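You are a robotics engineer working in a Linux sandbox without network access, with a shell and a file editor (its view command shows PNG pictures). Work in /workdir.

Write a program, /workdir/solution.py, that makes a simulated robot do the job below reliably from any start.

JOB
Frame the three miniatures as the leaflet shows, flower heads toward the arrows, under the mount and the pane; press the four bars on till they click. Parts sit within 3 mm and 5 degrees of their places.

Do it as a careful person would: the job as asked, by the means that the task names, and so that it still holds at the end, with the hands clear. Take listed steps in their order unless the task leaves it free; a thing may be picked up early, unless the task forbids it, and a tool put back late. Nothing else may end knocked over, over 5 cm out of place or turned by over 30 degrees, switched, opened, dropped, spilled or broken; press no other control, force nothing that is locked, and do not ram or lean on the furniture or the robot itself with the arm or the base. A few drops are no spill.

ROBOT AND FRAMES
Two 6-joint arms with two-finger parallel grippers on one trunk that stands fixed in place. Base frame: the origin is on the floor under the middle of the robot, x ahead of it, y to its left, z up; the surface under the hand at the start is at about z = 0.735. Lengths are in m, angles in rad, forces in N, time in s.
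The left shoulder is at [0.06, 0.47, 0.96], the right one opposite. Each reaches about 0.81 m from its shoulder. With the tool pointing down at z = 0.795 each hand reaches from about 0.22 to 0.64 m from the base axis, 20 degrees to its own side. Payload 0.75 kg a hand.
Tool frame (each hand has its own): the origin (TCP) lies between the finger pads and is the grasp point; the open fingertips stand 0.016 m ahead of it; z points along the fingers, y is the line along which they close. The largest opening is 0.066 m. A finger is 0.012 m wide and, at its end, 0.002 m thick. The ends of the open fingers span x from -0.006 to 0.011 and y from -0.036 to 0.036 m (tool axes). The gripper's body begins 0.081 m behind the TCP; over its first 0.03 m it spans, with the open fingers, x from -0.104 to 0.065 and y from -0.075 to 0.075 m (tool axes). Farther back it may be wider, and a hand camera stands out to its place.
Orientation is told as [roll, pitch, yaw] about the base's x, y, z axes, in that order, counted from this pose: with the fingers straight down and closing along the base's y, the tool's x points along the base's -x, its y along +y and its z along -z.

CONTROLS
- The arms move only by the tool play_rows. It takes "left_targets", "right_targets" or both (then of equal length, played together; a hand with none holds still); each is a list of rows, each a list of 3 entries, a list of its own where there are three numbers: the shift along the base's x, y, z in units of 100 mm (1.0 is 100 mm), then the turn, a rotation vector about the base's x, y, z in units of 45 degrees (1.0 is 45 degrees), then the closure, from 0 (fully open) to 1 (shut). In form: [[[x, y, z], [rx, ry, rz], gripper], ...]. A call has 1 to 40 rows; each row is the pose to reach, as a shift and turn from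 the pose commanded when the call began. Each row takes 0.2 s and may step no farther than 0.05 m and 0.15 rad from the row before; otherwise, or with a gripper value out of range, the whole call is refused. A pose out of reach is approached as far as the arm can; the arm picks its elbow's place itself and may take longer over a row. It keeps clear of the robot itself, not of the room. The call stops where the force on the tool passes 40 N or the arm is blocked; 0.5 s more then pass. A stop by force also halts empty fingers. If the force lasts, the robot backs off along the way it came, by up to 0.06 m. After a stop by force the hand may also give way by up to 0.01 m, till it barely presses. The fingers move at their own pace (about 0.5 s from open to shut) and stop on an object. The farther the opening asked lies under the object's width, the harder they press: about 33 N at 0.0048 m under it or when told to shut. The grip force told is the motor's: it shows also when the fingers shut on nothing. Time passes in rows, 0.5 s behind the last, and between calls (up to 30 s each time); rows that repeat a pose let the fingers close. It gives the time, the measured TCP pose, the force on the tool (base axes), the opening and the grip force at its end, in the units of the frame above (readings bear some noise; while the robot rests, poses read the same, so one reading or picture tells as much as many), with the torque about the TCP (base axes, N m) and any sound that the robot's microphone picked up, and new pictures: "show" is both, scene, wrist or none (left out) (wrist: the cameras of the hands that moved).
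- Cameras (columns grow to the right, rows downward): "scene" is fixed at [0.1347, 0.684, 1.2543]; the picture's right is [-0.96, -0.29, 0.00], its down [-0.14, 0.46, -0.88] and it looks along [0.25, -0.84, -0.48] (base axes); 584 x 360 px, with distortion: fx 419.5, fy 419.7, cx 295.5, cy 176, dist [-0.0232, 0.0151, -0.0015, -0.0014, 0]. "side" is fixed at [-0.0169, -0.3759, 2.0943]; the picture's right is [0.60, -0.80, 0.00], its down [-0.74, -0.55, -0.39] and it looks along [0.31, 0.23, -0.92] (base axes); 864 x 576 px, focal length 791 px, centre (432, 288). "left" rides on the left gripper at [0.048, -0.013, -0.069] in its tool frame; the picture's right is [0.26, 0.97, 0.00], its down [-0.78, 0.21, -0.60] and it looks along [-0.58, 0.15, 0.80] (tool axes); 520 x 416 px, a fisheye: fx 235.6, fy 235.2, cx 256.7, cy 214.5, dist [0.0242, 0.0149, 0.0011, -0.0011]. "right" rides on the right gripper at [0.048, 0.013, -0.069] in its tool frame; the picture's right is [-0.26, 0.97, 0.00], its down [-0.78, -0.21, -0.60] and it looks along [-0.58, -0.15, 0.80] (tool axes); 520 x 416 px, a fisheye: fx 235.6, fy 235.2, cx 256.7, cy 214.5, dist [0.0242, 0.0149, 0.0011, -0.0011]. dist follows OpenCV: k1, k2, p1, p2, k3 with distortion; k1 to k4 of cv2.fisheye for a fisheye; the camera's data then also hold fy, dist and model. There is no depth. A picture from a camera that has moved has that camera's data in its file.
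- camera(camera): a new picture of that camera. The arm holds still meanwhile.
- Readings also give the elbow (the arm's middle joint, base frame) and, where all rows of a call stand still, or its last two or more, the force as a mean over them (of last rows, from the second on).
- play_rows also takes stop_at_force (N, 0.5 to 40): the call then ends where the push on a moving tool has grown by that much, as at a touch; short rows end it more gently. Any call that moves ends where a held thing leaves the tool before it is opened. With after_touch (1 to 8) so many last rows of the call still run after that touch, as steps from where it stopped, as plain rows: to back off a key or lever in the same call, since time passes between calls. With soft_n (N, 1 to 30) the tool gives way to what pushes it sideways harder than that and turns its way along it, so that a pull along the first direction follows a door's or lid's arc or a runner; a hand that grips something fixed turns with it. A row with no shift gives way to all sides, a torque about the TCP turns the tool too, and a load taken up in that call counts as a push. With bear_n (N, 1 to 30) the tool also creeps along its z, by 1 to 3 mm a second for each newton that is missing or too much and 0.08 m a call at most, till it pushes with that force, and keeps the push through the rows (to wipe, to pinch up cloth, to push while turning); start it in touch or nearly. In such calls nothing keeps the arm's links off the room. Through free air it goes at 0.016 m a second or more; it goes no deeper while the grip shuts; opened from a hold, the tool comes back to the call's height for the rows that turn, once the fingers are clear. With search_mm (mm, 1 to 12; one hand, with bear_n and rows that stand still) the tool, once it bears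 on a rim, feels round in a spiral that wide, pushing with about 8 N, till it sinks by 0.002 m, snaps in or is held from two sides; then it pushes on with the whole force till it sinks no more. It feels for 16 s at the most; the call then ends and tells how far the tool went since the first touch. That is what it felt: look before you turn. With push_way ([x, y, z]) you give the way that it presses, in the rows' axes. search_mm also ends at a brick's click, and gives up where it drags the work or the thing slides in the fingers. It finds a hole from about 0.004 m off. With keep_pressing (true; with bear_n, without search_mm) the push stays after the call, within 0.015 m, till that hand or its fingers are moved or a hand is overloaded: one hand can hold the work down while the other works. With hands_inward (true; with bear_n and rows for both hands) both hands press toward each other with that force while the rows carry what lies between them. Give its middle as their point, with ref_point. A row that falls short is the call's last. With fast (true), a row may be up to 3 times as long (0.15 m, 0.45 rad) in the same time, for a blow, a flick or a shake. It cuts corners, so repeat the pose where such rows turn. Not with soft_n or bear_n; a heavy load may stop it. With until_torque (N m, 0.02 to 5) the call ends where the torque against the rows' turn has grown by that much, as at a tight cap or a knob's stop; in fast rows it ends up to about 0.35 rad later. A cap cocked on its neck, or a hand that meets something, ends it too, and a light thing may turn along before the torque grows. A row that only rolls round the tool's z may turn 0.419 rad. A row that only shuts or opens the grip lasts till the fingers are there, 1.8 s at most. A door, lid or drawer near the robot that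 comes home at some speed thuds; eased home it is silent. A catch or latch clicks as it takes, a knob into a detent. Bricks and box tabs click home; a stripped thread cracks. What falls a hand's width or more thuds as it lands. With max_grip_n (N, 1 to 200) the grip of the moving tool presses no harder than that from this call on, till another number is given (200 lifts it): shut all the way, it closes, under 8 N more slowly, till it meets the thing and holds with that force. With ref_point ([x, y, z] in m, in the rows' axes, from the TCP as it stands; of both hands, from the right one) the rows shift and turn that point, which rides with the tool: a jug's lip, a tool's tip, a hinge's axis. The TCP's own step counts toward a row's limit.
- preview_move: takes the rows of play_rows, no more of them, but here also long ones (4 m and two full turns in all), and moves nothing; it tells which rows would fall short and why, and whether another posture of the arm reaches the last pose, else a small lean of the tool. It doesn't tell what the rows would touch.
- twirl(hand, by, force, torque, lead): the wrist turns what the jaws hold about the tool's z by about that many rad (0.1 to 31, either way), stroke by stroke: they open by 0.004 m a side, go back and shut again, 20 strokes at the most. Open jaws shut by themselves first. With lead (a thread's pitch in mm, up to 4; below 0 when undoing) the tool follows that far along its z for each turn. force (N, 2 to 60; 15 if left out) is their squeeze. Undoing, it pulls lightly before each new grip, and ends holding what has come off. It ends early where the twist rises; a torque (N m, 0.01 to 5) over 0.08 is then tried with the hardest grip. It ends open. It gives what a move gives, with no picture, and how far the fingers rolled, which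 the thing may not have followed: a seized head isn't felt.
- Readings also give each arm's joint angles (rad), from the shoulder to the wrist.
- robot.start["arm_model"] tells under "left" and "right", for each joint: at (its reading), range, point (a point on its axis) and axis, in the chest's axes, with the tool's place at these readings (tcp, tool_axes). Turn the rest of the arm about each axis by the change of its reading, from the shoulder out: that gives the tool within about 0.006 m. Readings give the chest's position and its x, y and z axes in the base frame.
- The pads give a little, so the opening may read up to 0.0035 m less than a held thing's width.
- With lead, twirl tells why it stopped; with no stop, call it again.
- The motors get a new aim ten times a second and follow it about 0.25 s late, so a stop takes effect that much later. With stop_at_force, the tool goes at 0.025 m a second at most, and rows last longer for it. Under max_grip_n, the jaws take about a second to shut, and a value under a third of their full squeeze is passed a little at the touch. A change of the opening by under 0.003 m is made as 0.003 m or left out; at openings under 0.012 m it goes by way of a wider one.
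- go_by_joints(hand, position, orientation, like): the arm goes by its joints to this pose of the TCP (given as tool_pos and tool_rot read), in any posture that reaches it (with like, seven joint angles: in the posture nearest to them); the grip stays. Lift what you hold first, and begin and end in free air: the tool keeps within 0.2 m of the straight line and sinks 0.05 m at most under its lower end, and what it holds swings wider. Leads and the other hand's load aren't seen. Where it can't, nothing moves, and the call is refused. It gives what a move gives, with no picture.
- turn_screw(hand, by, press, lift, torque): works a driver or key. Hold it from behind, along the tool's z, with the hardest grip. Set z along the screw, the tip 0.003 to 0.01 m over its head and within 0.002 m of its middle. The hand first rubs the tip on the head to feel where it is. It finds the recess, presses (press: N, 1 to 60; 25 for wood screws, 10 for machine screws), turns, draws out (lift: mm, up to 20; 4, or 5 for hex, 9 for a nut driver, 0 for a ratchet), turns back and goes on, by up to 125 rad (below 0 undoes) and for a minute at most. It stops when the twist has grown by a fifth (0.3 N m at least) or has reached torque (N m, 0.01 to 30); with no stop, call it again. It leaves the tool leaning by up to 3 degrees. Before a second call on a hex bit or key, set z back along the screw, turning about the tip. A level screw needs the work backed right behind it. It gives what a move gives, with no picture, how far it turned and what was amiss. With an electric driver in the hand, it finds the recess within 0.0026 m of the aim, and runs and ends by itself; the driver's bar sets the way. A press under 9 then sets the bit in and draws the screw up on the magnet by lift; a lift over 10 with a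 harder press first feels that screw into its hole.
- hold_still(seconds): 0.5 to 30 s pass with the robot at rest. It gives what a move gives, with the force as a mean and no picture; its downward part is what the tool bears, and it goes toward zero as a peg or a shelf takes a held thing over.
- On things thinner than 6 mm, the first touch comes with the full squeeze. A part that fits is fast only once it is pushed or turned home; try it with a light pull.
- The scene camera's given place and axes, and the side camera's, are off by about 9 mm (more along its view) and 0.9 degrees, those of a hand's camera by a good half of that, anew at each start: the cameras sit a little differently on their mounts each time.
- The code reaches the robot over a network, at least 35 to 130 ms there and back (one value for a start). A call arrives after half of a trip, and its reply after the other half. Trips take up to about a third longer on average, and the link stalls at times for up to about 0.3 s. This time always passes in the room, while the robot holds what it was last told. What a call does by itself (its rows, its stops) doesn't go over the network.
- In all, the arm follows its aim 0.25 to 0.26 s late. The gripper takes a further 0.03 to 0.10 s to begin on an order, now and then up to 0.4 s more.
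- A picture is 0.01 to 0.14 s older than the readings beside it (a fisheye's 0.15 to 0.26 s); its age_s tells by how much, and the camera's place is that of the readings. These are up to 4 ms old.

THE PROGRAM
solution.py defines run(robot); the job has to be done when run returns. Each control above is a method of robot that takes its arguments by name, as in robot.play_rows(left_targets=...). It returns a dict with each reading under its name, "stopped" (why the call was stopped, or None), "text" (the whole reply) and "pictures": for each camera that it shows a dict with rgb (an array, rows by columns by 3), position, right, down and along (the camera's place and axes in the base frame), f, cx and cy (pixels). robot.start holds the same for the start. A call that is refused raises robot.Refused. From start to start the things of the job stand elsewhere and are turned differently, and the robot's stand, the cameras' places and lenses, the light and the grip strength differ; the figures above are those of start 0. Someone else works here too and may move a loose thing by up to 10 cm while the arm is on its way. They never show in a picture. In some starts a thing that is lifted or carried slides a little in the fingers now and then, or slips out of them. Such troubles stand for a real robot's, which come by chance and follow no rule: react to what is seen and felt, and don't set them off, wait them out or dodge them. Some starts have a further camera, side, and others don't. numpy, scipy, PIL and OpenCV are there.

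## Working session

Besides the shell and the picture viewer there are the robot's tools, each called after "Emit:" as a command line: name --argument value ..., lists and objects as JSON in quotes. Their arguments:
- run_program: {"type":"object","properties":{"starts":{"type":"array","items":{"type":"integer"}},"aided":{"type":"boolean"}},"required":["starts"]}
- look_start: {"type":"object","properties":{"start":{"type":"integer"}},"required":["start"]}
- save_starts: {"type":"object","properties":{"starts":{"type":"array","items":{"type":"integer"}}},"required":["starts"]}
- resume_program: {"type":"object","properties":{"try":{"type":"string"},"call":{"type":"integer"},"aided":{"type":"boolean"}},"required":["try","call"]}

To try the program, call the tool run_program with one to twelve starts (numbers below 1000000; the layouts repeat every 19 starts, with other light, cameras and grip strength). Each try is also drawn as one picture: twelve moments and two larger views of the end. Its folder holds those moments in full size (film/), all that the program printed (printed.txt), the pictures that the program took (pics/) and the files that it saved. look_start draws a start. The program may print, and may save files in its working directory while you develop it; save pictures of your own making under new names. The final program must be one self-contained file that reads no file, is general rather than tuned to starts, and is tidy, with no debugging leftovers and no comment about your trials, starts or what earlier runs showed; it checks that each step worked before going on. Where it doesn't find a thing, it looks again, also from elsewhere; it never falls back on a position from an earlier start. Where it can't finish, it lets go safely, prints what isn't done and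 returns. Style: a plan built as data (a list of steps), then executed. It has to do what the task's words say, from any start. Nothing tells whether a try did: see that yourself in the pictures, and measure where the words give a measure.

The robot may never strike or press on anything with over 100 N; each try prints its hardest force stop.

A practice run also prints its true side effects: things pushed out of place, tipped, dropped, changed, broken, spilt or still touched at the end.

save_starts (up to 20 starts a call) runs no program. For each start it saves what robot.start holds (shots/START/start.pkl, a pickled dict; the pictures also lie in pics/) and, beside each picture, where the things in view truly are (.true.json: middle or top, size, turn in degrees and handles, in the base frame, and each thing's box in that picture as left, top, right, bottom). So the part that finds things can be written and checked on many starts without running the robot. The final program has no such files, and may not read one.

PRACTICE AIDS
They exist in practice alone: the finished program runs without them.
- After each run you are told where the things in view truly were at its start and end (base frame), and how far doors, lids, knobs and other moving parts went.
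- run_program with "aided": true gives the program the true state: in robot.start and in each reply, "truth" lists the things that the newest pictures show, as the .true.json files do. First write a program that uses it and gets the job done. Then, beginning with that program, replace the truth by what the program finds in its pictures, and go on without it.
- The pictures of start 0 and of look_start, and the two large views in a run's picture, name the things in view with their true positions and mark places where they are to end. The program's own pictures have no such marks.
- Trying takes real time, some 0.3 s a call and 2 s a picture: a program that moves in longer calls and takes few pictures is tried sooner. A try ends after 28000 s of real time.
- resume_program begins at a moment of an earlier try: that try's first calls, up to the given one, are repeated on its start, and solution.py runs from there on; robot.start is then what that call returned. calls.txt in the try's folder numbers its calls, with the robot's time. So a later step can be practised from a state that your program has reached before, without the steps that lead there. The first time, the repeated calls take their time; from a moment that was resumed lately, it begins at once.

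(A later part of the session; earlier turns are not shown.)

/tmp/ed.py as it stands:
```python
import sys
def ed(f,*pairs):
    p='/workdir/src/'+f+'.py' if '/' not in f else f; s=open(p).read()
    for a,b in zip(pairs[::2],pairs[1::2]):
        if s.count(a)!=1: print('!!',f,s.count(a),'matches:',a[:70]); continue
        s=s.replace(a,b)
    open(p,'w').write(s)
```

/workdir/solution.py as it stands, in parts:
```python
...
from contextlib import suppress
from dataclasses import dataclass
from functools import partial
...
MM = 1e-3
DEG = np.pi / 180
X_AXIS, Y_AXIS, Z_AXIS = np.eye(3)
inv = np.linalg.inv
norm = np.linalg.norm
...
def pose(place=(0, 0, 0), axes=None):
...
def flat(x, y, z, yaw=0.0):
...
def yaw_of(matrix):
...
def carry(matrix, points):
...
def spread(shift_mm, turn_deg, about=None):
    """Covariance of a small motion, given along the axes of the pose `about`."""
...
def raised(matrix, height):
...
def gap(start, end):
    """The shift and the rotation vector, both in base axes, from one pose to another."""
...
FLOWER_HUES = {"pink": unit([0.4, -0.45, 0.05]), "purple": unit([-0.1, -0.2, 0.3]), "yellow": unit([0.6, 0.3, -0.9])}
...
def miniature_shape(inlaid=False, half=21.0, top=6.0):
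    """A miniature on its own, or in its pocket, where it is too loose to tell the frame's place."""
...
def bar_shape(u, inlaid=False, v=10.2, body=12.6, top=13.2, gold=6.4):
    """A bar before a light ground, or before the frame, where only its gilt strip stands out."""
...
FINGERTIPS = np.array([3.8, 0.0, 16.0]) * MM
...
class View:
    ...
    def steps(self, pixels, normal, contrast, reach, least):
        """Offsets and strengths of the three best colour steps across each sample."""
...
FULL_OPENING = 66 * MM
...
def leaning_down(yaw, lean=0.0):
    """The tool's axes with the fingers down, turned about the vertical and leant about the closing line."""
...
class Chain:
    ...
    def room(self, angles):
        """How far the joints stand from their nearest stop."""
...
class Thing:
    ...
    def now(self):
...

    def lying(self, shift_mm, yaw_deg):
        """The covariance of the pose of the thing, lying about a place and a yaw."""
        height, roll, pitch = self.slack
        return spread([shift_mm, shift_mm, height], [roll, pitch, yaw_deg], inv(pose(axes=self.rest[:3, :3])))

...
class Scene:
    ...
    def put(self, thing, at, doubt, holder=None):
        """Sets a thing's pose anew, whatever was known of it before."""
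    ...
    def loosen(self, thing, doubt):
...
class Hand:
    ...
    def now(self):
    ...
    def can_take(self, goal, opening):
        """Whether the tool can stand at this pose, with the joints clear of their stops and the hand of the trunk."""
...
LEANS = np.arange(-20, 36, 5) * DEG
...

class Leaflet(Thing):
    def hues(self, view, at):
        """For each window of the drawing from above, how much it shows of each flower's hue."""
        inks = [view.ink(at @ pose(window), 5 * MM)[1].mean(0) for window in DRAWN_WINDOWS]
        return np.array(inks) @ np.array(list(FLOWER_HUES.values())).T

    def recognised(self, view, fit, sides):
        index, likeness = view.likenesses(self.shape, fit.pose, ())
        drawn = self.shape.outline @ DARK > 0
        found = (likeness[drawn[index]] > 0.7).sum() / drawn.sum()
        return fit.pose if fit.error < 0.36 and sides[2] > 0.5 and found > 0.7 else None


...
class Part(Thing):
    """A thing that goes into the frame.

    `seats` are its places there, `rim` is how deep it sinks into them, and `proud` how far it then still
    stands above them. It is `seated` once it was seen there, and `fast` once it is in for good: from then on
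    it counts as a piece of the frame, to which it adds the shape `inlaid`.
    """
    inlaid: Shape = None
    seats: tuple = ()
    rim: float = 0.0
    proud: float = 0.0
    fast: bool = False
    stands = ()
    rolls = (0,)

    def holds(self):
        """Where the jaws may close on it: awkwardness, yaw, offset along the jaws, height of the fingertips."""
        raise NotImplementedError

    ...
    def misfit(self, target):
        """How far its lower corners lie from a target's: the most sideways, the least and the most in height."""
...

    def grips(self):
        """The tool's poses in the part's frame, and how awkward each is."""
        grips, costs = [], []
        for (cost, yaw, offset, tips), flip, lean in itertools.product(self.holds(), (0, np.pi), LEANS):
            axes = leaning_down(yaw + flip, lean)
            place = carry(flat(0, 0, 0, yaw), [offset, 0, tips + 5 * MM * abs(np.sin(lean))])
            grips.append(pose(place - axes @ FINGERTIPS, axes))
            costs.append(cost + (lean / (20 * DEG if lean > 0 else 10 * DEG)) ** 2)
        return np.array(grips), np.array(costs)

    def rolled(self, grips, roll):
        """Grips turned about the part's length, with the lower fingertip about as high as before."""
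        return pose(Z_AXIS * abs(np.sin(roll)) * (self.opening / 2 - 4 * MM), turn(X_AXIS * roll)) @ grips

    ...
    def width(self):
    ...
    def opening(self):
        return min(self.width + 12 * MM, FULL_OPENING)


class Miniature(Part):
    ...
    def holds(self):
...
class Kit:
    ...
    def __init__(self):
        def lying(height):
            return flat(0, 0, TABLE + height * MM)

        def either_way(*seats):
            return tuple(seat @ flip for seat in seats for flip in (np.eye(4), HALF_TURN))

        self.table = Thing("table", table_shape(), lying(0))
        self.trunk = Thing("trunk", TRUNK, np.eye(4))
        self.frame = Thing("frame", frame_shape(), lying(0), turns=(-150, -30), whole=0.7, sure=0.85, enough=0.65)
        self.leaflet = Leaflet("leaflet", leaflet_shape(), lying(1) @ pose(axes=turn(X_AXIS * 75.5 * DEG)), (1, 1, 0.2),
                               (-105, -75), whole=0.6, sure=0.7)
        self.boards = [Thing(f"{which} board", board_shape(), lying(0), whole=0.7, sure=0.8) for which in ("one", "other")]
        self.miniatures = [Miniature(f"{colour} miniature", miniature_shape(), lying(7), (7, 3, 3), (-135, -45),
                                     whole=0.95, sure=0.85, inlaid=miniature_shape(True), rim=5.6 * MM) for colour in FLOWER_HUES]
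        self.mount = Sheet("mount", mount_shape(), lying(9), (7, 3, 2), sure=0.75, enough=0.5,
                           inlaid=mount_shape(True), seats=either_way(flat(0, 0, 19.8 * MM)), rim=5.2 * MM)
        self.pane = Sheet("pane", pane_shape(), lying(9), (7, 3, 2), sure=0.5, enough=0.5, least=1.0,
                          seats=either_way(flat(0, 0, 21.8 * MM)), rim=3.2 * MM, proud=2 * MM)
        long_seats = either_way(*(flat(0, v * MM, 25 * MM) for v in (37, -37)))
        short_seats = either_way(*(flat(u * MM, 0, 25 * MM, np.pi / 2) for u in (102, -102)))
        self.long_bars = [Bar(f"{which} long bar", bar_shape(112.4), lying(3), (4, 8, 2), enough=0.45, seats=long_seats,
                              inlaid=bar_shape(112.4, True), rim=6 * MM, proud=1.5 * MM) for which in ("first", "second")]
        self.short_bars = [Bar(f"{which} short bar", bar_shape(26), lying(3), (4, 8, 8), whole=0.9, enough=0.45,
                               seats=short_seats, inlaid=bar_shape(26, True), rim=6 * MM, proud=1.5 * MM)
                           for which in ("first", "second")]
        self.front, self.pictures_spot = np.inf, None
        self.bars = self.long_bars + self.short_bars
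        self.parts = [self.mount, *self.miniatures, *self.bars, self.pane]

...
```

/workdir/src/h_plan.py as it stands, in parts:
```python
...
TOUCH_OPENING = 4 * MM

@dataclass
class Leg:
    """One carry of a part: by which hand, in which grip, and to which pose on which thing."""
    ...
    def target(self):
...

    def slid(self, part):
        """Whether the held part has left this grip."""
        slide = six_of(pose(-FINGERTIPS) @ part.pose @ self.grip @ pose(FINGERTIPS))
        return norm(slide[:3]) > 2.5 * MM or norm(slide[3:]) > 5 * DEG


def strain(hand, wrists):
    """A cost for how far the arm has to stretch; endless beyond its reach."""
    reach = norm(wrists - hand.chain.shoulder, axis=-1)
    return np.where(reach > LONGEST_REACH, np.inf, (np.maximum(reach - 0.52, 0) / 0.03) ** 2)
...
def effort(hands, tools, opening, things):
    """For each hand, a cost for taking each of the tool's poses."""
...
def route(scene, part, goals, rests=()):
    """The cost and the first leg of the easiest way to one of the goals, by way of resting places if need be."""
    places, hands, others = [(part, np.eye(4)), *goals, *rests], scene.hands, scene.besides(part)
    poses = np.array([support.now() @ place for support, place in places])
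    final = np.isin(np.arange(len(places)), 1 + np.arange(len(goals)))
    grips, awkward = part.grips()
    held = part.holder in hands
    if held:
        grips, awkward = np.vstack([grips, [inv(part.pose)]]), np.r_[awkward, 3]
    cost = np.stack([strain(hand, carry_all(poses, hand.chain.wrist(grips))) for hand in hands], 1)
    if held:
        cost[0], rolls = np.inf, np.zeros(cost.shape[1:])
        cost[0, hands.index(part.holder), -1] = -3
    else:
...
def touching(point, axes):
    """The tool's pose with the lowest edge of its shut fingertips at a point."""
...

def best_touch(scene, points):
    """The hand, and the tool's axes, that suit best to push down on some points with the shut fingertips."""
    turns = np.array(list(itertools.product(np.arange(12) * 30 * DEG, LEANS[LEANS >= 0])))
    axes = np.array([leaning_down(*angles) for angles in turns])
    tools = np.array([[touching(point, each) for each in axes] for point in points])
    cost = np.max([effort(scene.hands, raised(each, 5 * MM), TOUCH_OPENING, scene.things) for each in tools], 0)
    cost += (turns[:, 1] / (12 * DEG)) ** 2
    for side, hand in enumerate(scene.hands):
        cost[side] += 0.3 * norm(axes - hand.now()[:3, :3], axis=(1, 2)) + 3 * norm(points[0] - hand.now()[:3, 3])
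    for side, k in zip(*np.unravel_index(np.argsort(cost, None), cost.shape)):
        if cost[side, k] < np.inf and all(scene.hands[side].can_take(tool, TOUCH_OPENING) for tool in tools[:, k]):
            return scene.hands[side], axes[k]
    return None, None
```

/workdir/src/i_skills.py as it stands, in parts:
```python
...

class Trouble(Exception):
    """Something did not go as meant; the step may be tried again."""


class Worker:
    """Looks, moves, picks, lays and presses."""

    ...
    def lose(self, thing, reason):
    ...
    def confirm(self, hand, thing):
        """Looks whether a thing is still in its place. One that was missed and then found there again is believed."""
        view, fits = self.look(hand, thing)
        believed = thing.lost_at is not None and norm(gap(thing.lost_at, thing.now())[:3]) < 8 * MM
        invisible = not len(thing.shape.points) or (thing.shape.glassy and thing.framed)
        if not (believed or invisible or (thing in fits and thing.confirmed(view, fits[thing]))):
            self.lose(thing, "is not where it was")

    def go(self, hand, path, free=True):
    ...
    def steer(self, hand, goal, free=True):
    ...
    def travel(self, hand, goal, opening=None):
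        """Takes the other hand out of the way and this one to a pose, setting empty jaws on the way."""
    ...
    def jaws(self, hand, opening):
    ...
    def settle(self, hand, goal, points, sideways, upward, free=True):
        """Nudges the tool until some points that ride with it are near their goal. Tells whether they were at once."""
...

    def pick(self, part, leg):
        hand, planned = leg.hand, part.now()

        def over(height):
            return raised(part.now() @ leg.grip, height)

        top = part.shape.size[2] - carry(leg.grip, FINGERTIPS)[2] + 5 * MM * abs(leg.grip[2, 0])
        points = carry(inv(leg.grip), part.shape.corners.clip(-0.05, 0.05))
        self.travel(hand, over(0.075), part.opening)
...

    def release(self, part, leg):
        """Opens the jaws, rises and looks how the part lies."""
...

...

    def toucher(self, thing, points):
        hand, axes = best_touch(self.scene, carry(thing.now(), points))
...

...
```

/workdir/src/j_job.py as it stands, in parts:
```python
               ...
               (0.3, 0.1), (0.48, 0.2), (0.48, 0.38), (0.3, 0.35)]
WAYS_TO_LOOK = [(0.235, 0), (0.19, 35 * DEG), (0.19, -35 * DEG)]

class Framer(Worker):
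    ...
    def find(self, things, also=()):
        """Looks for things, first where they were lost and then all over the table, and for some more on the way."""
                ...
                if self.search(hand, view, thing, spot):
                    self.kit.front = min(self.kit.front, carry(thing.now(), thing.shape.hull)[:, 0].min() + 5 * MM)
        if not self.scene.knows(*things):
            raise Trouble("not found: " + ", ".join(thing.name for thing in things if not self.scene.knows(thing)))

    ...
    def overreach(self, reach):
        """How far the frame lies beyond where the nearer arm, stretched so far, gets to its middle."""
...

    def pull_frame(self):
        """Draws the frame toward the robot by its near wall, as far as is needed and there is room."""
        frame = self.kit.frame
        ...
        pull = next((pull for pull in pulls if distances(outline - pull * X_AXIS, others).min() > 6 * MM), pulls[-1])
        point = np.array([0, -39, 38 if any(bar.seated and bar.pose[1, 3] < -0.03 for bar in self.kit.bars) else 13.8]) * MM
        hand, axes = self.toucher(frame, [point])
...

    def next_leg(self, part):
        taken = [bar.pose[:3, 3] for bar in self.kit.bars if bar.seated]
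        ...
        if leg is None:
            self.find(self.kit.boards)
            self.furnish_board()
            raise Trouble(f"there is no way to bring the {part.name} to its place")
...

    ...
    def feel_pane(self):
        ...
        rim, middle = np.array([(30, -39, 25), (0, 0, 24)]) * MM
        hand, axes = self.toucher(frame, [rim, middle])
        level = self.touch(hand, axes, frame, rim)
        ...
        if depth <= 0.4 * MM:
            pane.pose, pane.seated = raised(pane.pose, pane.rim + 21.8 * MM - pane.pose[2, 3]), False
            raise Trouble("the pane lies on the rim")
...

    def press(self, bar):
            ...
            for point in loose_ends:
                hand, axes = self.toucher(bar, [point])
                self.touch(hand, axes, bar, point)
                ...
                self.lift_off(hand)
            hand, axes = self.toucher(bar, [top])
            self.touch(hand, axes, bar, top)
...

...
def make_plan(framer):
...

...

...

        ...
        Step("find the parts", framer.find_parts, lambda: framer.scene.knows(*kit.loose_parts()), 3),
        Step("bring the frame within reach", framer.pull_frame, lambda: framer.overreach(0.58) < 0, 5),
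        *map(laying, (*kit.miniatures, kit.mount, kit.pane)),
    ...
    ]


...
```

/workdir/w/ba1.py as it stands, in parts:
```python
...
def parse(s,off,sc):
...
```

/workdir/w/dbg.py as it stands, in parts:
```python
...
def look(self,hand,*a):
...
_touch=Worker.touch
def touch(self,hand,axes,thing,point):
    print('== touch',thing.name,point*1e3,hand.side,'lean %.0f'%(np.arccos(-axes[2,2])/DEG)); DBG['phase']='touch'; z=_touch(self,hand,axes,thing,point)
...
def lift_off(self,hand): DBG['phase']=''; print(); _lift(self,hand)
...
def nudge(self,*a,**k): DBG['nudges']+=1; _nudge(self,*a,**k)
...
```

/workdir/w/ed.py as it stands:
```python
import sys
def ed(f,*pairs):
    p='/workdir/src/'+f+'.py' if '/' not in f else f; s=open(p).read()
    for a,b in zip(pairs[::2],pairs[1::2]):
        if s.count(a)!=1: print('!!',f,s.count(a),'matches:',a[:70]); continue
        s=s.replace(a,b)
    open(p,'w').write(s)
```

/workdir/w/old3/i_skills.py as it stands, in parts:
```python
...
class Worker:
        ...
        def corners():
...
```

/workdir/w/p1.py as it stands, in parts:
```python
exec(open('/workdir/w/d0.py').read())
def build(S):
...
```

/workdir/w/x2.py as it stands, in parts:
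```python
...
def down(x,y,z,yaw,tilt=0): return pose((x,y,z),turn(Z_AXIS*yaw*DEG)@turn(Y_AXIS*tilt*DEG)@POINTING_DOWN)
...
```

```bash
cd /workdir; cat > /tmp/e1.py <<'E'
import sys; sys.path.insert(0,'/workdir/w')
from ed import ed
ed('f_things',
'''        """The tool's poses in the part's frame, and how awkward each is."""
        grips, costs = [], []
        for (cost, yaw, offset, tips), flip, lean in itertools.product(self.holds(), (0, np.pi), LEANS):
            axes = leaning_down(yaw + flip, lean)
            place = carry(flat(0, 0, 0, yaw), [offset, 0, tips + 5 * MM * abs(np.sin(lean))])
            grips.append(pose(place - axes @ FINGERTIPS, axes))
            costs.append(cost + (lean / (20 * DEG if lean > 0 else 10 * DEG)) ** 2)
        return np.array(grips), np.array(costs)

''','''@@''',
'    def grips(self):\n@@','',
'''class Leaflet(Thing):''','''def leaning_grips(holds):
    """The tool's poses in a thing's frame, and how awkward each is.

    Each hold has an awkwardness, a yaw, an offset along the jaws and a height for the fingertips.
    """
    grips, costs = [], []
    for (cost, yaw, offset, tips), flip, lean in itertools.product(holds, (0, np.pi), LEANS):
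        axes = leaning_down(yaw + flip, lean)
        place = carry(flat(0, 0, 0, yaw), [offset, 0, tips + 5 * MM * abs(np.sin(lean))])
        grips.append(pose(place - axes @ FINGERTIPS, axes))
        costs.append(cost + (lean / (20 * DEG if lean > 0 else 10 * DEG)) ** 2)
    return np.array(grips), np.array(costs)


class Leaflet(Thing):''',
'"""Where the jaws may close on it: awkwardness, yaw, offset along the jaws, height of the fingertips."""','"""Where the jaws may close on it."""',
'''    `seats` are its places there, `rim` is how deep it sinks into them, and `proud` how far it then still
    stands above them. It is''','''    `seats` are its places there, `rims` the heights above them of what it has to slip past, and `proud` is how
    far above them it is let go. It is''',
'''`seated` once it was seen there, and `fast` once it is in for good: from then on
    it counts as''','''`seated` once it was seen there, and `fast` once it is in for good:
    from then on it counts as''',
'    rim: float = 0.0\n','    rims: tuple = ()\n',
'inlaid=miniature_shape(True), rim=5.6 * MM) for colour in FLOWER_HUES]','inlaid=miniature_shape(True), rims=(5.6 * MM,))\n                           for colour in FLOWER_HUES]',
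'rim=5.2 * MM','rims=(5.2 * MM,)','rim=3.2 * MM','rims=(3.2 * MM,)',
'inlaid=bar_shape(112.4, True), rim=6 * MM, proud=1.5 * MM) for','inlaid=bar_shape(112.4, True), rims=(6 * MM,), proud=1.5 * MM)\n                          for',
'inlaid=bar_shape(26, True), rim=6 * MM','inlaid=bar_shape(26, True), rims=(12.6 * MM, 6 * MM)')
ed('h_plan','part.grips()','leaning_grips(part.holds())')
s=open('/workdir/src/h_plan.py').read()
s=s[:s.index('def best_touch')]+'''def easiest(scene, tools, opening, awkward):
    """The hand that takes all poses of a column of the tool's poses most easily, and that column."""
    cost = np.max([effort(scene.hands, row, opening, scene.things) for row in tools], 0) + awkward
    for side, hand in enumerate(scene.hands):
        away = tools[0] - hand.now()
        cost[side] += 0.3 * norm(away[:, :3, :3], axis=(1, 2)) + 3 * norm(away[:, :3, 3], axis=1)
    for side, column in zip(*np.unravel_index(np.argsort(cost, None), cost.shape)):
        if cost[side, column] < np.inf and all(scene.hands[side].can_take(tool, opening) for tool in tools[:, column]):
            return scene.hands[side], column
    raise Trouble("no hand gets there")


def toucher(scene, points):
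    """The hand, and the tool's axes, that suit best to push down on some points with the shut fingertips."""
    turns = np.array(list(itertools.product(np.arange(12) * 30 * DEG, LEANS[LEANS >= 0])))
    axes = np.array([leaning_down(*angles) for angles in turns])
    tools = np.array([[raised(touching(point, each), 5 * MM) for each in axes] for point in points])
    hand, column = easiest(scene, tools, TOUCH_OPENING, (turns[:, 1] / (12 * DEG)) ** 2)
    return hand, axes[column]
'''
s=s.replace('''@dataclass
class Leg''','''class Trouble(Exception):
    """Something did not go as meant; the step may be tried again."""


@dataclass
class Leg''')
open('/workdir/src/h_plan.py','w').write(s)
s=open('/workdir/src/i_skills.py').read()
s=s.replace('''class Trouble(Exception):
    """Something did not go as meant; the step may be tried again."""


''','')
a=s.index('    def pick(self'); b=s.index('    def release')
s=s[:a]+'''    def grasp(self, hand, thing, grip, width):
        """Comes down round a thing, looking on the way, and shuts the jaws where it has this width."""
        planned, opening = thing.now(), opening_for(width)
        top = thing.shape.size[2] - carry(grip, FINGERTIPS)[2] + 5 * MM * abs(grip[2, 0])
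        points = carry(inv(grip), thing.shape.corners.clip(-0.05, 0.05))

        def over(height):
            return raised(thing.now() @ grip, height)

        self.travel(hand, over(0.075), opening)
        for height in (top + 0.02, top + 0.005):
            self.confirm(hand, thing)
            change = gap(planned, thing.now())
            if norm(change[:3]) > 0.015 or norm(change[3:]) > 8 * DEG:
                raise Trouble(f"the {thing.name} lies otherwise than it seemed from afar")
            self.steer(hand, over(height))
        for height, upward in ((top + 0.004, 1.5 * MM), (0, 0.7 * MM), (0, 1 * MM)):
            self.settle(hand, over(height), points, 1.2 * MM, upward, free=height > 0)
            self.look(hand)
        self.jaws(hand, 0)
        if abs(hand.arm.opening - width + 1.5 * MM) > 3.5 * MM + 10 * MM * abs(grip[2, 1]):
            self.jaws(hand, opening)
            hand.shunned.append(hand.now())
            self.lose(thing, "was not caught by the jaws")

    def pick(self, part, leg):
        hand, roll = leg.hand, abs(leg.grip[2, 1]) / DEG
        self.grasp(hand, part, leg.grip, part.width)
        held = inv(hand.now()) @ part.now()
        held[1, 3] -= carry(held, part.shape.size * Z_AXIS / 2)[1]
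        doubt = spread([0.8, 0.3, 0.8 + roll / 10], [0.8 + roll / 2, 1, 1], inv(held) @ pose(FINGERTIPS))
        self.scene.put(part, held, doubt, hand)
        self.look(hand)
        self.steer(hand, raised(hand.now(), 0.03))
        self.look(hand)

    def lay(self, part, leg):
        """Carries a held part over its place and lowers it, anew each time it lands on a rim. Tells whether it got down."""
        hand, framed = leg.hand, leg.support is self.kit.frame
        rims, proud, play = (part.rims, part.proud, 0.5 * MM) if framed else ((0,), MM, 2.5 * MM)
        self.travel(hand, leg.over(part, rims[0] + 0.04))
        self.confirm(hand, leg.support)
        leg.check_grip(part)
        self.steer(hand, leg.over(part, rims[0] + 0.014))
        self.confirm(hand, leg.support)
        for along in np.array([0, 0, 0, 0, 0.6, -0.6, 0, 1, -1]) * MM:
            aim = replace(leg, place=leg.place @ pose(along * X_AXIS))
            rim = next((rim for rim in rims if part.misfit(aim.target())[2] > rim - 2 * MM), rims[-1])
            for _ in range(3):
                leg.check_grip(part)
                self.settle(hand, aim.over(part, rim + 0.0025), part.corners_held(), play, 1.3 * MM)
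                self.look(hand)
                if part.misfit(aim.target())[0] < 1.4 * play:
                    break
            if self.lower(part, aim, rims[-1], proud, play):
                return True
        return False

    def lower(self, part, leg, rim, proud, play):
        """Lowers a part in short steps. Tells whether it is down, or at least too deep inside the rim to be lifted."""
        stalls = 0
        for _ in range(12):
            before = part.misfit(leg.target())[1]
            self.nudge(leg.hand, leg.over(part, max(before - 3 * MM, proud - MM)), part.corners_held(), free=False)
            self.scene.loosen(self.kit.frame, spread([0.2, 0.2, 0], [0, 0, 0.1]))
            self.look(leg.hand, leg.support)
            aside, lowest, highest = part.misfit(leg.target())
            inside = (lowest + highest) / 2 < rim - 1.8 * MM and rim > proud + 2 * MM
            if highest < proud + 1.3 * MM if inside else (highest < proud + 2.5 * MM and aside < 1.5 * play):
                return True
            stalls += lowest > before - 0.7 * MM
            if leg.slid(part) or stalls >= (6 if inside else 2):
                break
        return inside

'''+s[b:]
a=s.index('    def toucher'); b=s.index('    def touch(')
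s=s[:a]+s[b:]
open('/workdir/src/i_skills.py','w').write(s)
ed('a_geom','from dataclasses import dataclass','from dataclasses import dataclass, replace')
ed('h_plan','''    def slid(self, part):''','''    def over(self, part, height):
        """The tool's pose that holds the part so high above its target."""
        return raised(self.target(), height) @ inv(part.pose)

    def slid(self, part):''','''norm(slide[3:]) > 5 * DEG
''','''norm(slide[3:]) > 5 * DEG

    def check_grip(self, part):
        if self.slid(part):
            raise Trouble(f"the {part.name} slid in the jaws")
''')
ed('f_things','''        return min(self.width + 12 * MM, FULL_OPENING)
''','''        return opening_for(self.width)
''','''def leaning_grips''','''def opening_for(width):
    return min(width + 12 * MM, FULL_OPENING)


def leaning_grips''','''    def rolled(self''','''    def corners_held(self):
        return carry(self.pose, self.shape.corners)

    def rolled(self''')
s=open('/workdir/src/j_job.py').read()
a=s.index('        point = np.array([0, -39'); b=s.index('    def next_leg')
s=s[:a]+'''        grips, awkward = leaning_grips([(0, np.pi / 2, -39 * MM, 16 * MM)])
        grips, away = np.vstack([pose(u * X_AXIS) @ grips for u in (-0.03, 0.03)]), pose(-pull * X_AXIS)
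        tools = np.array([frame.now() @ grips, away @ frame.now() @ grips])
        hand, column = easiest(self.scene, tools, opening_for(WALL_PIECE), np.tile(awkward, 2))
        self.grasp(hand, frame, grips[column], WALL_PIECE)
        start = hand.now()
        with suppress(Trouble):
            self.steer(hand, raised(away @ start, MM), free=False)
        self.jaws(hand, opening_for(WALL_PIECE))
        drawn = hand.now() @ inv(start) @ frame.pose
        self.scene.put(frame, flat(*drawn[:2, 3], frame.pose[2, 3], yaw_of(drawn)), frame.lying(3, 3))
        self.lift_off(hand)

'''+s[b:]
open('/workdir/src/j_job.py','w').write(s)
ed('j_job','''WAYS_TO_LOOK =''','''WALL_PIECE = 33.6 * MM
WAYS_TO_LOOK =''',
'"""Draws the frame toward the robot by its near wall, as far as is needed and there is room."""','"""Takes the frame by its near wall, between two notches, and draws it as far as is needed and there is room."""',
'self.toucher(frame, [rim, middle])','toucher(self.scene, carry(frame.now(), [rim, middle]))',
'self.toucher(bar, [point])','toucher(self.scene, carry(bar.now(), [point]))',
'self.toucher(bar, [top])','toucher(self.scene, carry(bar.now(), [top]))',
'''            self.find(self.kit.boards)
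''','''            with suppress(Trouble):
                self.find(self.kit.boards)
''',
'pane.pose, pane.seated = raised(pane.pose, pane.rim + 21.8 * MM - pane.pose[2, 3]), False','pane.pose, pane.seated = flat(*pane.pose[:2, 3], rim[2], yaw_of(pane.pose)), False',
'''                    self.kit.front = min(self.kit.front, carry(thing.now(), thing.shape.hull)[:, 0].min() + 5 * MM)
''','''                    self.kit.front = min(self.kit.front, carry(thing.now(), thing.shape.hull)[:, 0].min() + 5 * MM)
                    thing.lost_at = thing.lost_at if thing.back_in_place() else None
''',
'lambda: framer.overreach(0.58) < 0, 5)','framer.frame_is_near, 4)',
'''    def pull_frame(self):''','''    def frame_is_near(self):
        return self.overreach(0.58) < 0 or any(bar.seated for bar in self.kit.bars)

    def pull_frame(self):''')
ed('e_scene','''    def lying(self, shift_mm''','''    def back_in_place(self):
        """Whether it lies where it was missed."""
        return self.lost_at is not None and norm(gap(self.lost_at, self.now())[:3]) < 8 * MM

    def lying(self, shift_mm''')
ed('i_skills','''        believed = thing.lost_at is not None and norm(gap(thing.lost_at, thing.now())[:3]) < 8 * MM
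''','','if not (believed or invisible','if not (thing.back_in_place() or invisible')
E
python3 /tmp/e1.py; w/mk.sh w/dbg.py; python3 -c "
import ast;ast.parse(open('solution.py').read())"; python3 -m pyflakes solution.py 2>/dev/null | head; grep -n 'frame' w/truth.txt | head -3 | cut -c1-200; sed -n 1,30p w/p1.py
```

```text
2:triple picture frame         [0.453, -0.128, 0.751] [0.225, 0.095, 0.031] -82.0 0 [0.735, 0.766] 
8:long frame bar               [0.557, -0.261, 0.746] [0.225, 0.021, 0.013] -92.0 2 [0.735, 0.757] 
9:long frame bar               [0.454, -0.428, 0.747] [0.225, 0.021, 0.013] -97.0 0 [0.741, 0.754] 
exec(open('/workdir/w/d0.py').read())
def build(S):
    st=pickle.load(open(f'/workdir/shots/{S}/start.pkl','rb')); sc=Scene(); H=[Hand(Fake(st),sc,s) for s in('left','right')]; K=Kit(); tiny=spread(.01,.01)
    for t in(K.table,K.trunk): sc.put(t,t.rest,tiny)
    L,Sh=list(K.long_bars),list(K.short_bars)
    for t in truth_of(S):
        n=t['name']; c=np.array(t['centre']); y=t['yaw']*DEG; z=t['foot_top_z'][0]; at=flat(c[0],c[1],z,y)
        if 'triple' in n: th=K.frame
        elif 'for pictures' in n: th=K.boards[0]; th.shape=board_shape(stands=True)
        elif 'board' in n: th=K.boards[1]
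        elif 'leaflet' in n:
            if K.leaflet in sc.things: continue
            th=K.leaflet; at=flat(c[0]-.06,c[1],0,y)@th.rest
        elif 'miniature' in n: k=['pink','purple','yellow'].index(n.split()[0]); th=K.miniatures[k]; th.seats=(flat(.06*(k-1),0,.0138),)
        elif 'mount' in n: th=K.mount
        elif 'pane' in n: th=K.pane
        elif 'long' in n: th=L.pop(0); at=flat(c[0],c[1],max(c[2]-.0063,TABLE+.006*(t['tilt']>0)),y)
        elif 'short' in n: th=Sh.pop(0); at=flat(c[0],c[1],max(c[2]-.0063,TABLE+.006*(t['tilt']>0)),y+np.pi/2)
        else: continue
        sc.put(th,at,tiny)
    K.front=min(carry(t.now(),t.shape.hull)[:,0].min() for t in sc.besides(K.table,K.trunk))
    return sc,H,K
if __name__=='__main__':
  for S in [int(a) for a in sys.argv[1:]] or range(19):
    sc,H,K=build(S); t0=time.time(); s='%d:'%S; tiny=spread(.01,.01)
    if S==16: K.frame.pose=pose((-.08,0,0))@K.frame.pose
    for p in K.miniatures+[K.mount,K.pane]+K.bars:
        s+=' '+''.join(w[:2] for w in p.name.split()[:2])+'['
        for k in range(4):
            taken=[q.pose[:3,3] for q in K.bars if q.seated]
```

```bash
cd /workdir; ls; ls src w; wc -l src/*.py solution.py
```

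```text
pics
runs
shots
solution.py
src
start0
w
src:
a_geom.py
b_shapes.py
c_track.py
d_arm.py
e_scene.py
f_things.py
g_move.py
h_plan.py
i_skills.py
j_job.py

w:
a.png
a0.png
an1.py
an2.py
b.png
ba.py
ba1.py
base0.py
cam.py
d0.py
dbg.py
dev.py
ed.py
eyes.pkl
f1.py
f2.py
f3.py
f4.py
f5.py
f6.py
f7.py
f8.py
fing.pkl
g1.py
g2.py
k1.py
k10.py
k11.py
k2.py
k3.py
k4.py
k5.py
k6.py
k7.py
k8.py
k9.py
kin.pkl
kin.py
lg.sh
lk.py
mk.sh
mont.py
old
old2
old3
p1.py
plot.py
s1.py
s2.py
s3.py
scenes.png
sec.sh
side0.png
side1.png
side2.png
side3.png
st.py
t1.py
t2.py
truth.txt
x1.py
x2.py
x3.py
x4.py
x5.py
x6.py
x7.py
x8.py
zoom.py
   107 src/a_geom.py
   257 src/b_shapes.py
   281 src/c_track.py
   136 src/d_arm.py
   253 src/e_scene.py
   175 src/f_things.py
    69 src/g_move.py
   171 src/h_plan.py
   255 src/i_skills.py
   246 src/j_job.py
  2074 solution.py
  4024 total
```

```bash
cd /workdir; cat src/j_job.py
```

```text
# ---------------------------------------------------------------- the job

TABLE_SPOTS = [(0.3, -0.03), (0.51, -0.08), (0.52, -0.28), (0.55, -0.47), (0.3, -0.42), (0.3, -0.22),
               (0.3, 0.1), (0.48, 0.2), (0.48, 0.38), (0.3, 0.35)]
WALL_PIECE = 33.6 * MM
WAYS_TO_LOOK = [(0.235, 0), (0.19, 35 * DEG), (0.19, -35 * DEG)]


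class Framer(Worker):
    """The steps of the job, each of which makes one attempt."""

    def look_at(self, spot, distance, yaw, lean=None):
        """Looks at a spot of the table. Gives the hand and its picture, or nothing if no hand gets there."""
        axes = leaning_down(yaw, -np.interp(spot[0], (0.3, 0.65), (0, 33 * DEG)) if lean is None else lean)
        tool = pose((max(spot[0], 0.28), spot[1], TABLE) - distance * axes[:, 2], axes)
        for hand in sorted(self.hands, key=lambda hand: (bool(hand.load()), abs(hand.chain.shoulder[1] - spot[1]))):
            room = distances(carry(tool, hand.bulk()), self.scene.besides(hand.load())).min()
            if room > 0.012 and strain(hand, hand.chain.wrist(tool)) < np.inf and hand.can_take(tool, FULL_OPENING):
                self.travel(hand, tool, FULL_OPENING)
                return hand, self.look(hand)[0]
        return None, None

    def search(self, hand, view, thing, spot):
        """Searches a picture: for the leaflet behind the frame, and for a part that was lost also on the frame."""
        frame, discover = self.kit.frame, partial(self.scene.discover, hand, view, thing)
        if thing is self.kit.leaflet:
            return discover(*(frame.now()[:2, 3] + [(0, -0.2), (0.3, 0.2)]), self.scene.things)
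        if discover(np.add(spot, (-0.17, -0.25)), np.add(spot, (0.3, 0.25)), self.scene.things):
            return True
        alike = [bar for bar in self.kit.bars if bar.seated and isinstance(thing, Bar)]
        return (isinstance(thing, Part) and thing.lost_at is not None and self.scene.knows(frame)
                and discover(frame.now()[:2, 3] - 0.13, frame.now()[:2, 3] + 0.13, alike, frame))

    def find(self, things, also=()):
        """Looks for things, first where they were lost and then all over the table, and for some more on the way."""
        lost = [thing.lost_at[:2, 3] for thing in things if thing.lost_at is not None and not self.scene.knows(thing)]
        stops = [(spot, way, ()) for spot in lost for way in WAYS_TO_LOOK]
        stops += [(spot, way, () if way[1] else also) for way in WAYS_TO_LOOK for spot in TABLE_SPOTS]
        for spot, way, extra in stops:
            missing = [thing for thing in (*extra, *things) if not self.scene.knows(thing)]
            if not missing:
                return
            hand, view = self.look_at(spot, *way)
            for thing in missing if hand else ():
                if self.search(hand, view, thing, spot):
                    self.kit.front = min(self.kit.front, carry(thing.now(), thing.shape.hull)[:, 0].min() + 5 * MM)
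                    thing.lost_at = thing.lost_at if thing.back_in_place() else None
        if not self.scene.knows(*things):
            raise Trouble("not found: " + ", ".join(thing.name for thing in things if not self.scene.knows(thing)))

    def find_parts(self):
        self.find(self.kit.loose_parts(), self.kit.boards)
        self.furnish_board()

    def furnish_board(self):
        """Gives the board on which the pictures lay at first its stands."""
        kit = self.kit
        if kit.pictures_spot is None:
            kit.pictures_spot = np.median([part.now()[:3, 3] for part in (*kit.miniatures, kit.mount, kit.pane)], 0)
        for board in kit.boards:
            if self.scene.knows(board) and norm(board.now()[:3, 3] - kit.pictures_spot) < 0.15:
                board.shape = board_shape(stands=True)

    def read_leaflet(self):
        """Gives each miniature the seat in which the leaflet's drawing from above shows its flower."""
        leaflet, hues = self.kit.leaflet, []
        for distance, yaw in ((0.165, 0), (0.18, 20 * DEG), (0.18, -20 * DEG)):
            foot = carry(leaflet.now(), DRAWN_WINDOWS[1] * X_AXIS)
            hand, view = self.look_at(foot[:2], distance, yaw, -40 * DEG)
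            at = hand and inv(hand.camera()) @ leaflet.now()
            if hand and view.shows(view.project(carry(at, DRAWN_WINDOWS))).all():
                hues.append(leaflet.hues(view, at))
                scores = {order: np.mean(hues, 0)[order, range(3)].sum() for order in itertools.permutations(range(3))}
                second, best = sorted(scores, key=scores.get)[-2:]
                if scores[best] > scores[second] + 0.03:
                    for miniature, window in zip(self.kit.miniatures, best):
                        miniature.seats = (flat((window - 1) * 60 * MM, 0, 13.8 * MM),)
                    return
        self.lose(leaflet, "could not be read")

    def overreach(self, reach):
        """How far the frame lies beyond where the nearer arm, stretched so far, gets to its middle."""
        x, y, _ = self.kit.frame.now()[:3, 3]
        ahead, across, _ = min((np.abs((x, y, 0) - hand.chain.shoulder) for hand in self.hands), key=norm)
        return ahead - np.sqrt(reach ** 2 - (across - 0.085) ** 2)

    def frame_is_near(self):
        return self.overreach(0.58) < 0 or any(bar.seated for bar in self.kit.bars)

    def pull_frame(self):
        """Takes the frame by its near wall, between two notches, and draws it as far as is needed and there is room."""
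        frame = self.kit.frame
        for part in filter(None, (hand.load() for hand in self.hands)):
            self.put_down(part)
        others = [thing for thing in self.scene.besides(frame, self.kit.table) if thing.holder is not frame]
        outline = carry(frame.now(), frame.shape.points * (1, 1, 0.2))
        pulls = np.linspace(self.overreach(0.555), self.overreach(0.575), 6)
        pull = next((pull for pull in pulls if distances(outline - pull * X_AXIS, others).min() > 6 * MM), pulls[-1])
        grips, awkward = leaning_grips([(0, np.pi / 2, -39 * MM, 16 * MM)])
        grips, away = np.vstack([pose(u * X_AXIS) @ grips for u in (-0.03, 0.03)]), pose(-pull * X_AXIS)
        tools = np.array([frame.now() @ grips, away @ frame.now() @ grips])
        hand, column = easiest(self.scene, tools, opening_for(WALL_PIECE), np.tile(awkward, 2))
        self.grasp(hand, frame, grips[column], WALL_PIECE)
        start = hand.now()
        with suppress(Trouble):
            self.steer(hand, raised(away @ start, MM), free=False)
        self.jaws(hand, opening_for(WALL_PIECE))
        drawn = hand.now() @ inv(start) @ frame.pose
        self.scene.put(frame, flat(*drawn[:2, 3], frame.pose[2, 3], yaw_of(drawn)), frame.lying(3, 3))
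        self.lift_off(hand)

    def next_leg(self, part):
        taken = [bar.pose[:3, 3] for bar in self.kit.bars if bar.seated]
        goals = [(self.kit.frame, seat) for seat in part.seats if all(norm(seat[:3, 3] - spot) > 0.02 for spot in taken)]
        cost, leg = route(self.scene, part, goals)
        if cost > 2 * LEG_COST:
            cost, leg = route(self.scene, part, goals, resting_places(self.scene, self.kit, part))
        if leg is None:
            with suppress(Trouble):
                self.find(self.kit.boards)
            self.furnish_board()
            raise Trouble(f"there is no way to bring the {part.name} to its place")
        return leg

    def bring(self, part):
        """Carries a part to its seat, or to a resting place on the way there."""
        if part.holder not in self.hands or not self.scene.knows(part):
            self.pick(part, self.next_leg(part))
        leg = self.next_leg(part)
        self.clicks_counted = self.clicks()
        try:
            stuck = not self.lay(part, leg) and leg.support is self.kit.frame
        except Trouble:
            if part in self.scene.things or part.misfit(leg.target())[0] > 10 * MM:
                raise
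            stuck = False
        if stuck:
            self.put_down(part)
            raise Trouble(f"the {part.name} does not go in from this grip")
        self.release(part, leg)
        if part.seated and isinstance(part, Miniature):
            self.build_in(part)

    def build_in(self, part):
        """Counts a part as a piece of the frame from now on."""
        frame = self.kit.frame
        seat = min(part.seats, key=lambda seat: part.misfit(frame.now() @ seat)[0])
        part.pose = seat if isinstance(part, Bar) else flat(*part.pose[:2, 3], seat[2, 3], yaw_of(part.pose))
        part.seated = part.fast = True
        self.scene.forget(part)
        if part.inlaid:
            frame.shape = frame.shape.topped(part.inlaid, part.pose)

    def feel_pane(self):
        """Feels whether the pane lies lower than the frame's rim, and rubs it in while it doesn't."""
        frame, mount, pane = self.kit.frame, self.kit.mount, self.kit.pane
        rim, middle = np.array([(30, -39, 25), (0, 0, 24)]) * MM
        hand, axes = toucher(self.scene, carry(frame.now(), [rim, middle]))
        level = self.touch(hand, axes, frame, rim)
        for size in np.array([3, 5, 8, 0]) * MM:
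            depth = level - self.touch(hand, axes, frame, middle)
            if depth > 0.4 * MM or not size:
                break
            self.rub_about(hand, size)
            self.lift_off(hand)
        self.lift_off(hand)
        if depth > 3.2 * MM:
            self.lose(pane, "is not in the frame")
        if depth <= 0.4 * MM:
            pane.pose, pane.seated = flat(*pane.pose[:2, 3], rim[2], yaw_of(pane.pose)), False
            raise Trouble("the pane lies on the rim")
        self.build_in(mount)
        self.build_in(pane)

    def press(self, bar):
        """Presses a bar on until it clicks. While it doesn't, its ends are rubbed onto their pins; at last it is laid anew."""
        top, end = bar.shape.size * Z_AXIS, max(bar.shape.size[0] - 27 * MM, 0) * X_AXIS
        for loose_ends in ((), (top - end, top + end)):
            for point in loose_ends:
                hand, axes = toucher(self.scene, carry(bar.now(), [point]))
                self.touch(hand, axes, bar, point)
                self.rub_about(hand, 2 * MM)
                self.lift_off(hand)
            hand, axes = toucher(self.scene, carry(bar.now(), [top]))
            self.touch(hand, axes, bar, top)
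            if self.clicks() > self.clicks_counted or self.bear_down(hand):
                self.build_in(bar)
                return self.lift_off(hand)
            hand.shunned.append(hand.now())
            self.scene.loosen(bar, spread(1, 1))
            self.lift_off(hand)
        bar.seated = False

    def withdraw(self):
        """Puts down what is still held and takes both hands clear."""
        for hand in sorted(self.hands, key=lambda hand: hand.load() is None):
            for last_try in (False, False, True, True):
                with suppress(Trouble, hand.robot.Refused):
                    if hand.load() and last_try:
                        self.let_go(hand)
                    elif hand.load():
                        self.put_down(hand.load())
                    self.park(hand)
                    break


@dataclass
class Step:
    name: str
    attempt: Callable
    done: Callable
    tries: int


def make_plan(framer):
    kit = framer.kit

    def laying(part):
        return Step(f"lay the {part.name} in", partial(framer.bring, part), lambda: part.seated, 14)

    def pressing(bar):
        return Step(f"press the {bar.name} on", partial(framer.press, bar), lambda: bar.fast, 6)

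    return [
        Step("find the frame", partial(framer.find, [kit.frame]), lambda: framer.scene.knows(kit.frame), 3),
        Step("find the leaflet", partial(framer.find, [kit.leaflet]), lambda: framer.scene.knows(kit.leaflet), 3),
        Step("read the leaflet", framer.read_leaflet, lambda: all(part.seats for part in kit.miniatures), 3),
        Step("find the parts", framer.find_parts, lambda: framer.scene.knows(*kit.loose_parts()), 3),
        Step("bring the frame within reach", framer.pull_frame, framer.frame_is_near, 4),
        *map(laying, (*kit.miniatures, kit.mount, kit.pane)),
        Step("feel that the pane lies flat", framer.feel_pane, lambda: kit.pane.fast, 5),
        *(step for bar in kit.bars for step in (laying(bar), pressing(bar))),
    ]


def run(robot):
    framer = Framer(robot)
    plan = make_plan(framer)
    while (step := next((step for step in plan if not step.done()), None)) and step.tries:
        try:
            step.attempt()
        except (Trouble, robot.Refused) as trouble:
            print(f"{step.name}: {trouble}")
        step.tries -= not step.done()
    framer.withdraw()
    print("Not done: " + "; ".join(step.name for step in plan if not step.done()) if step else "Done.")
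```

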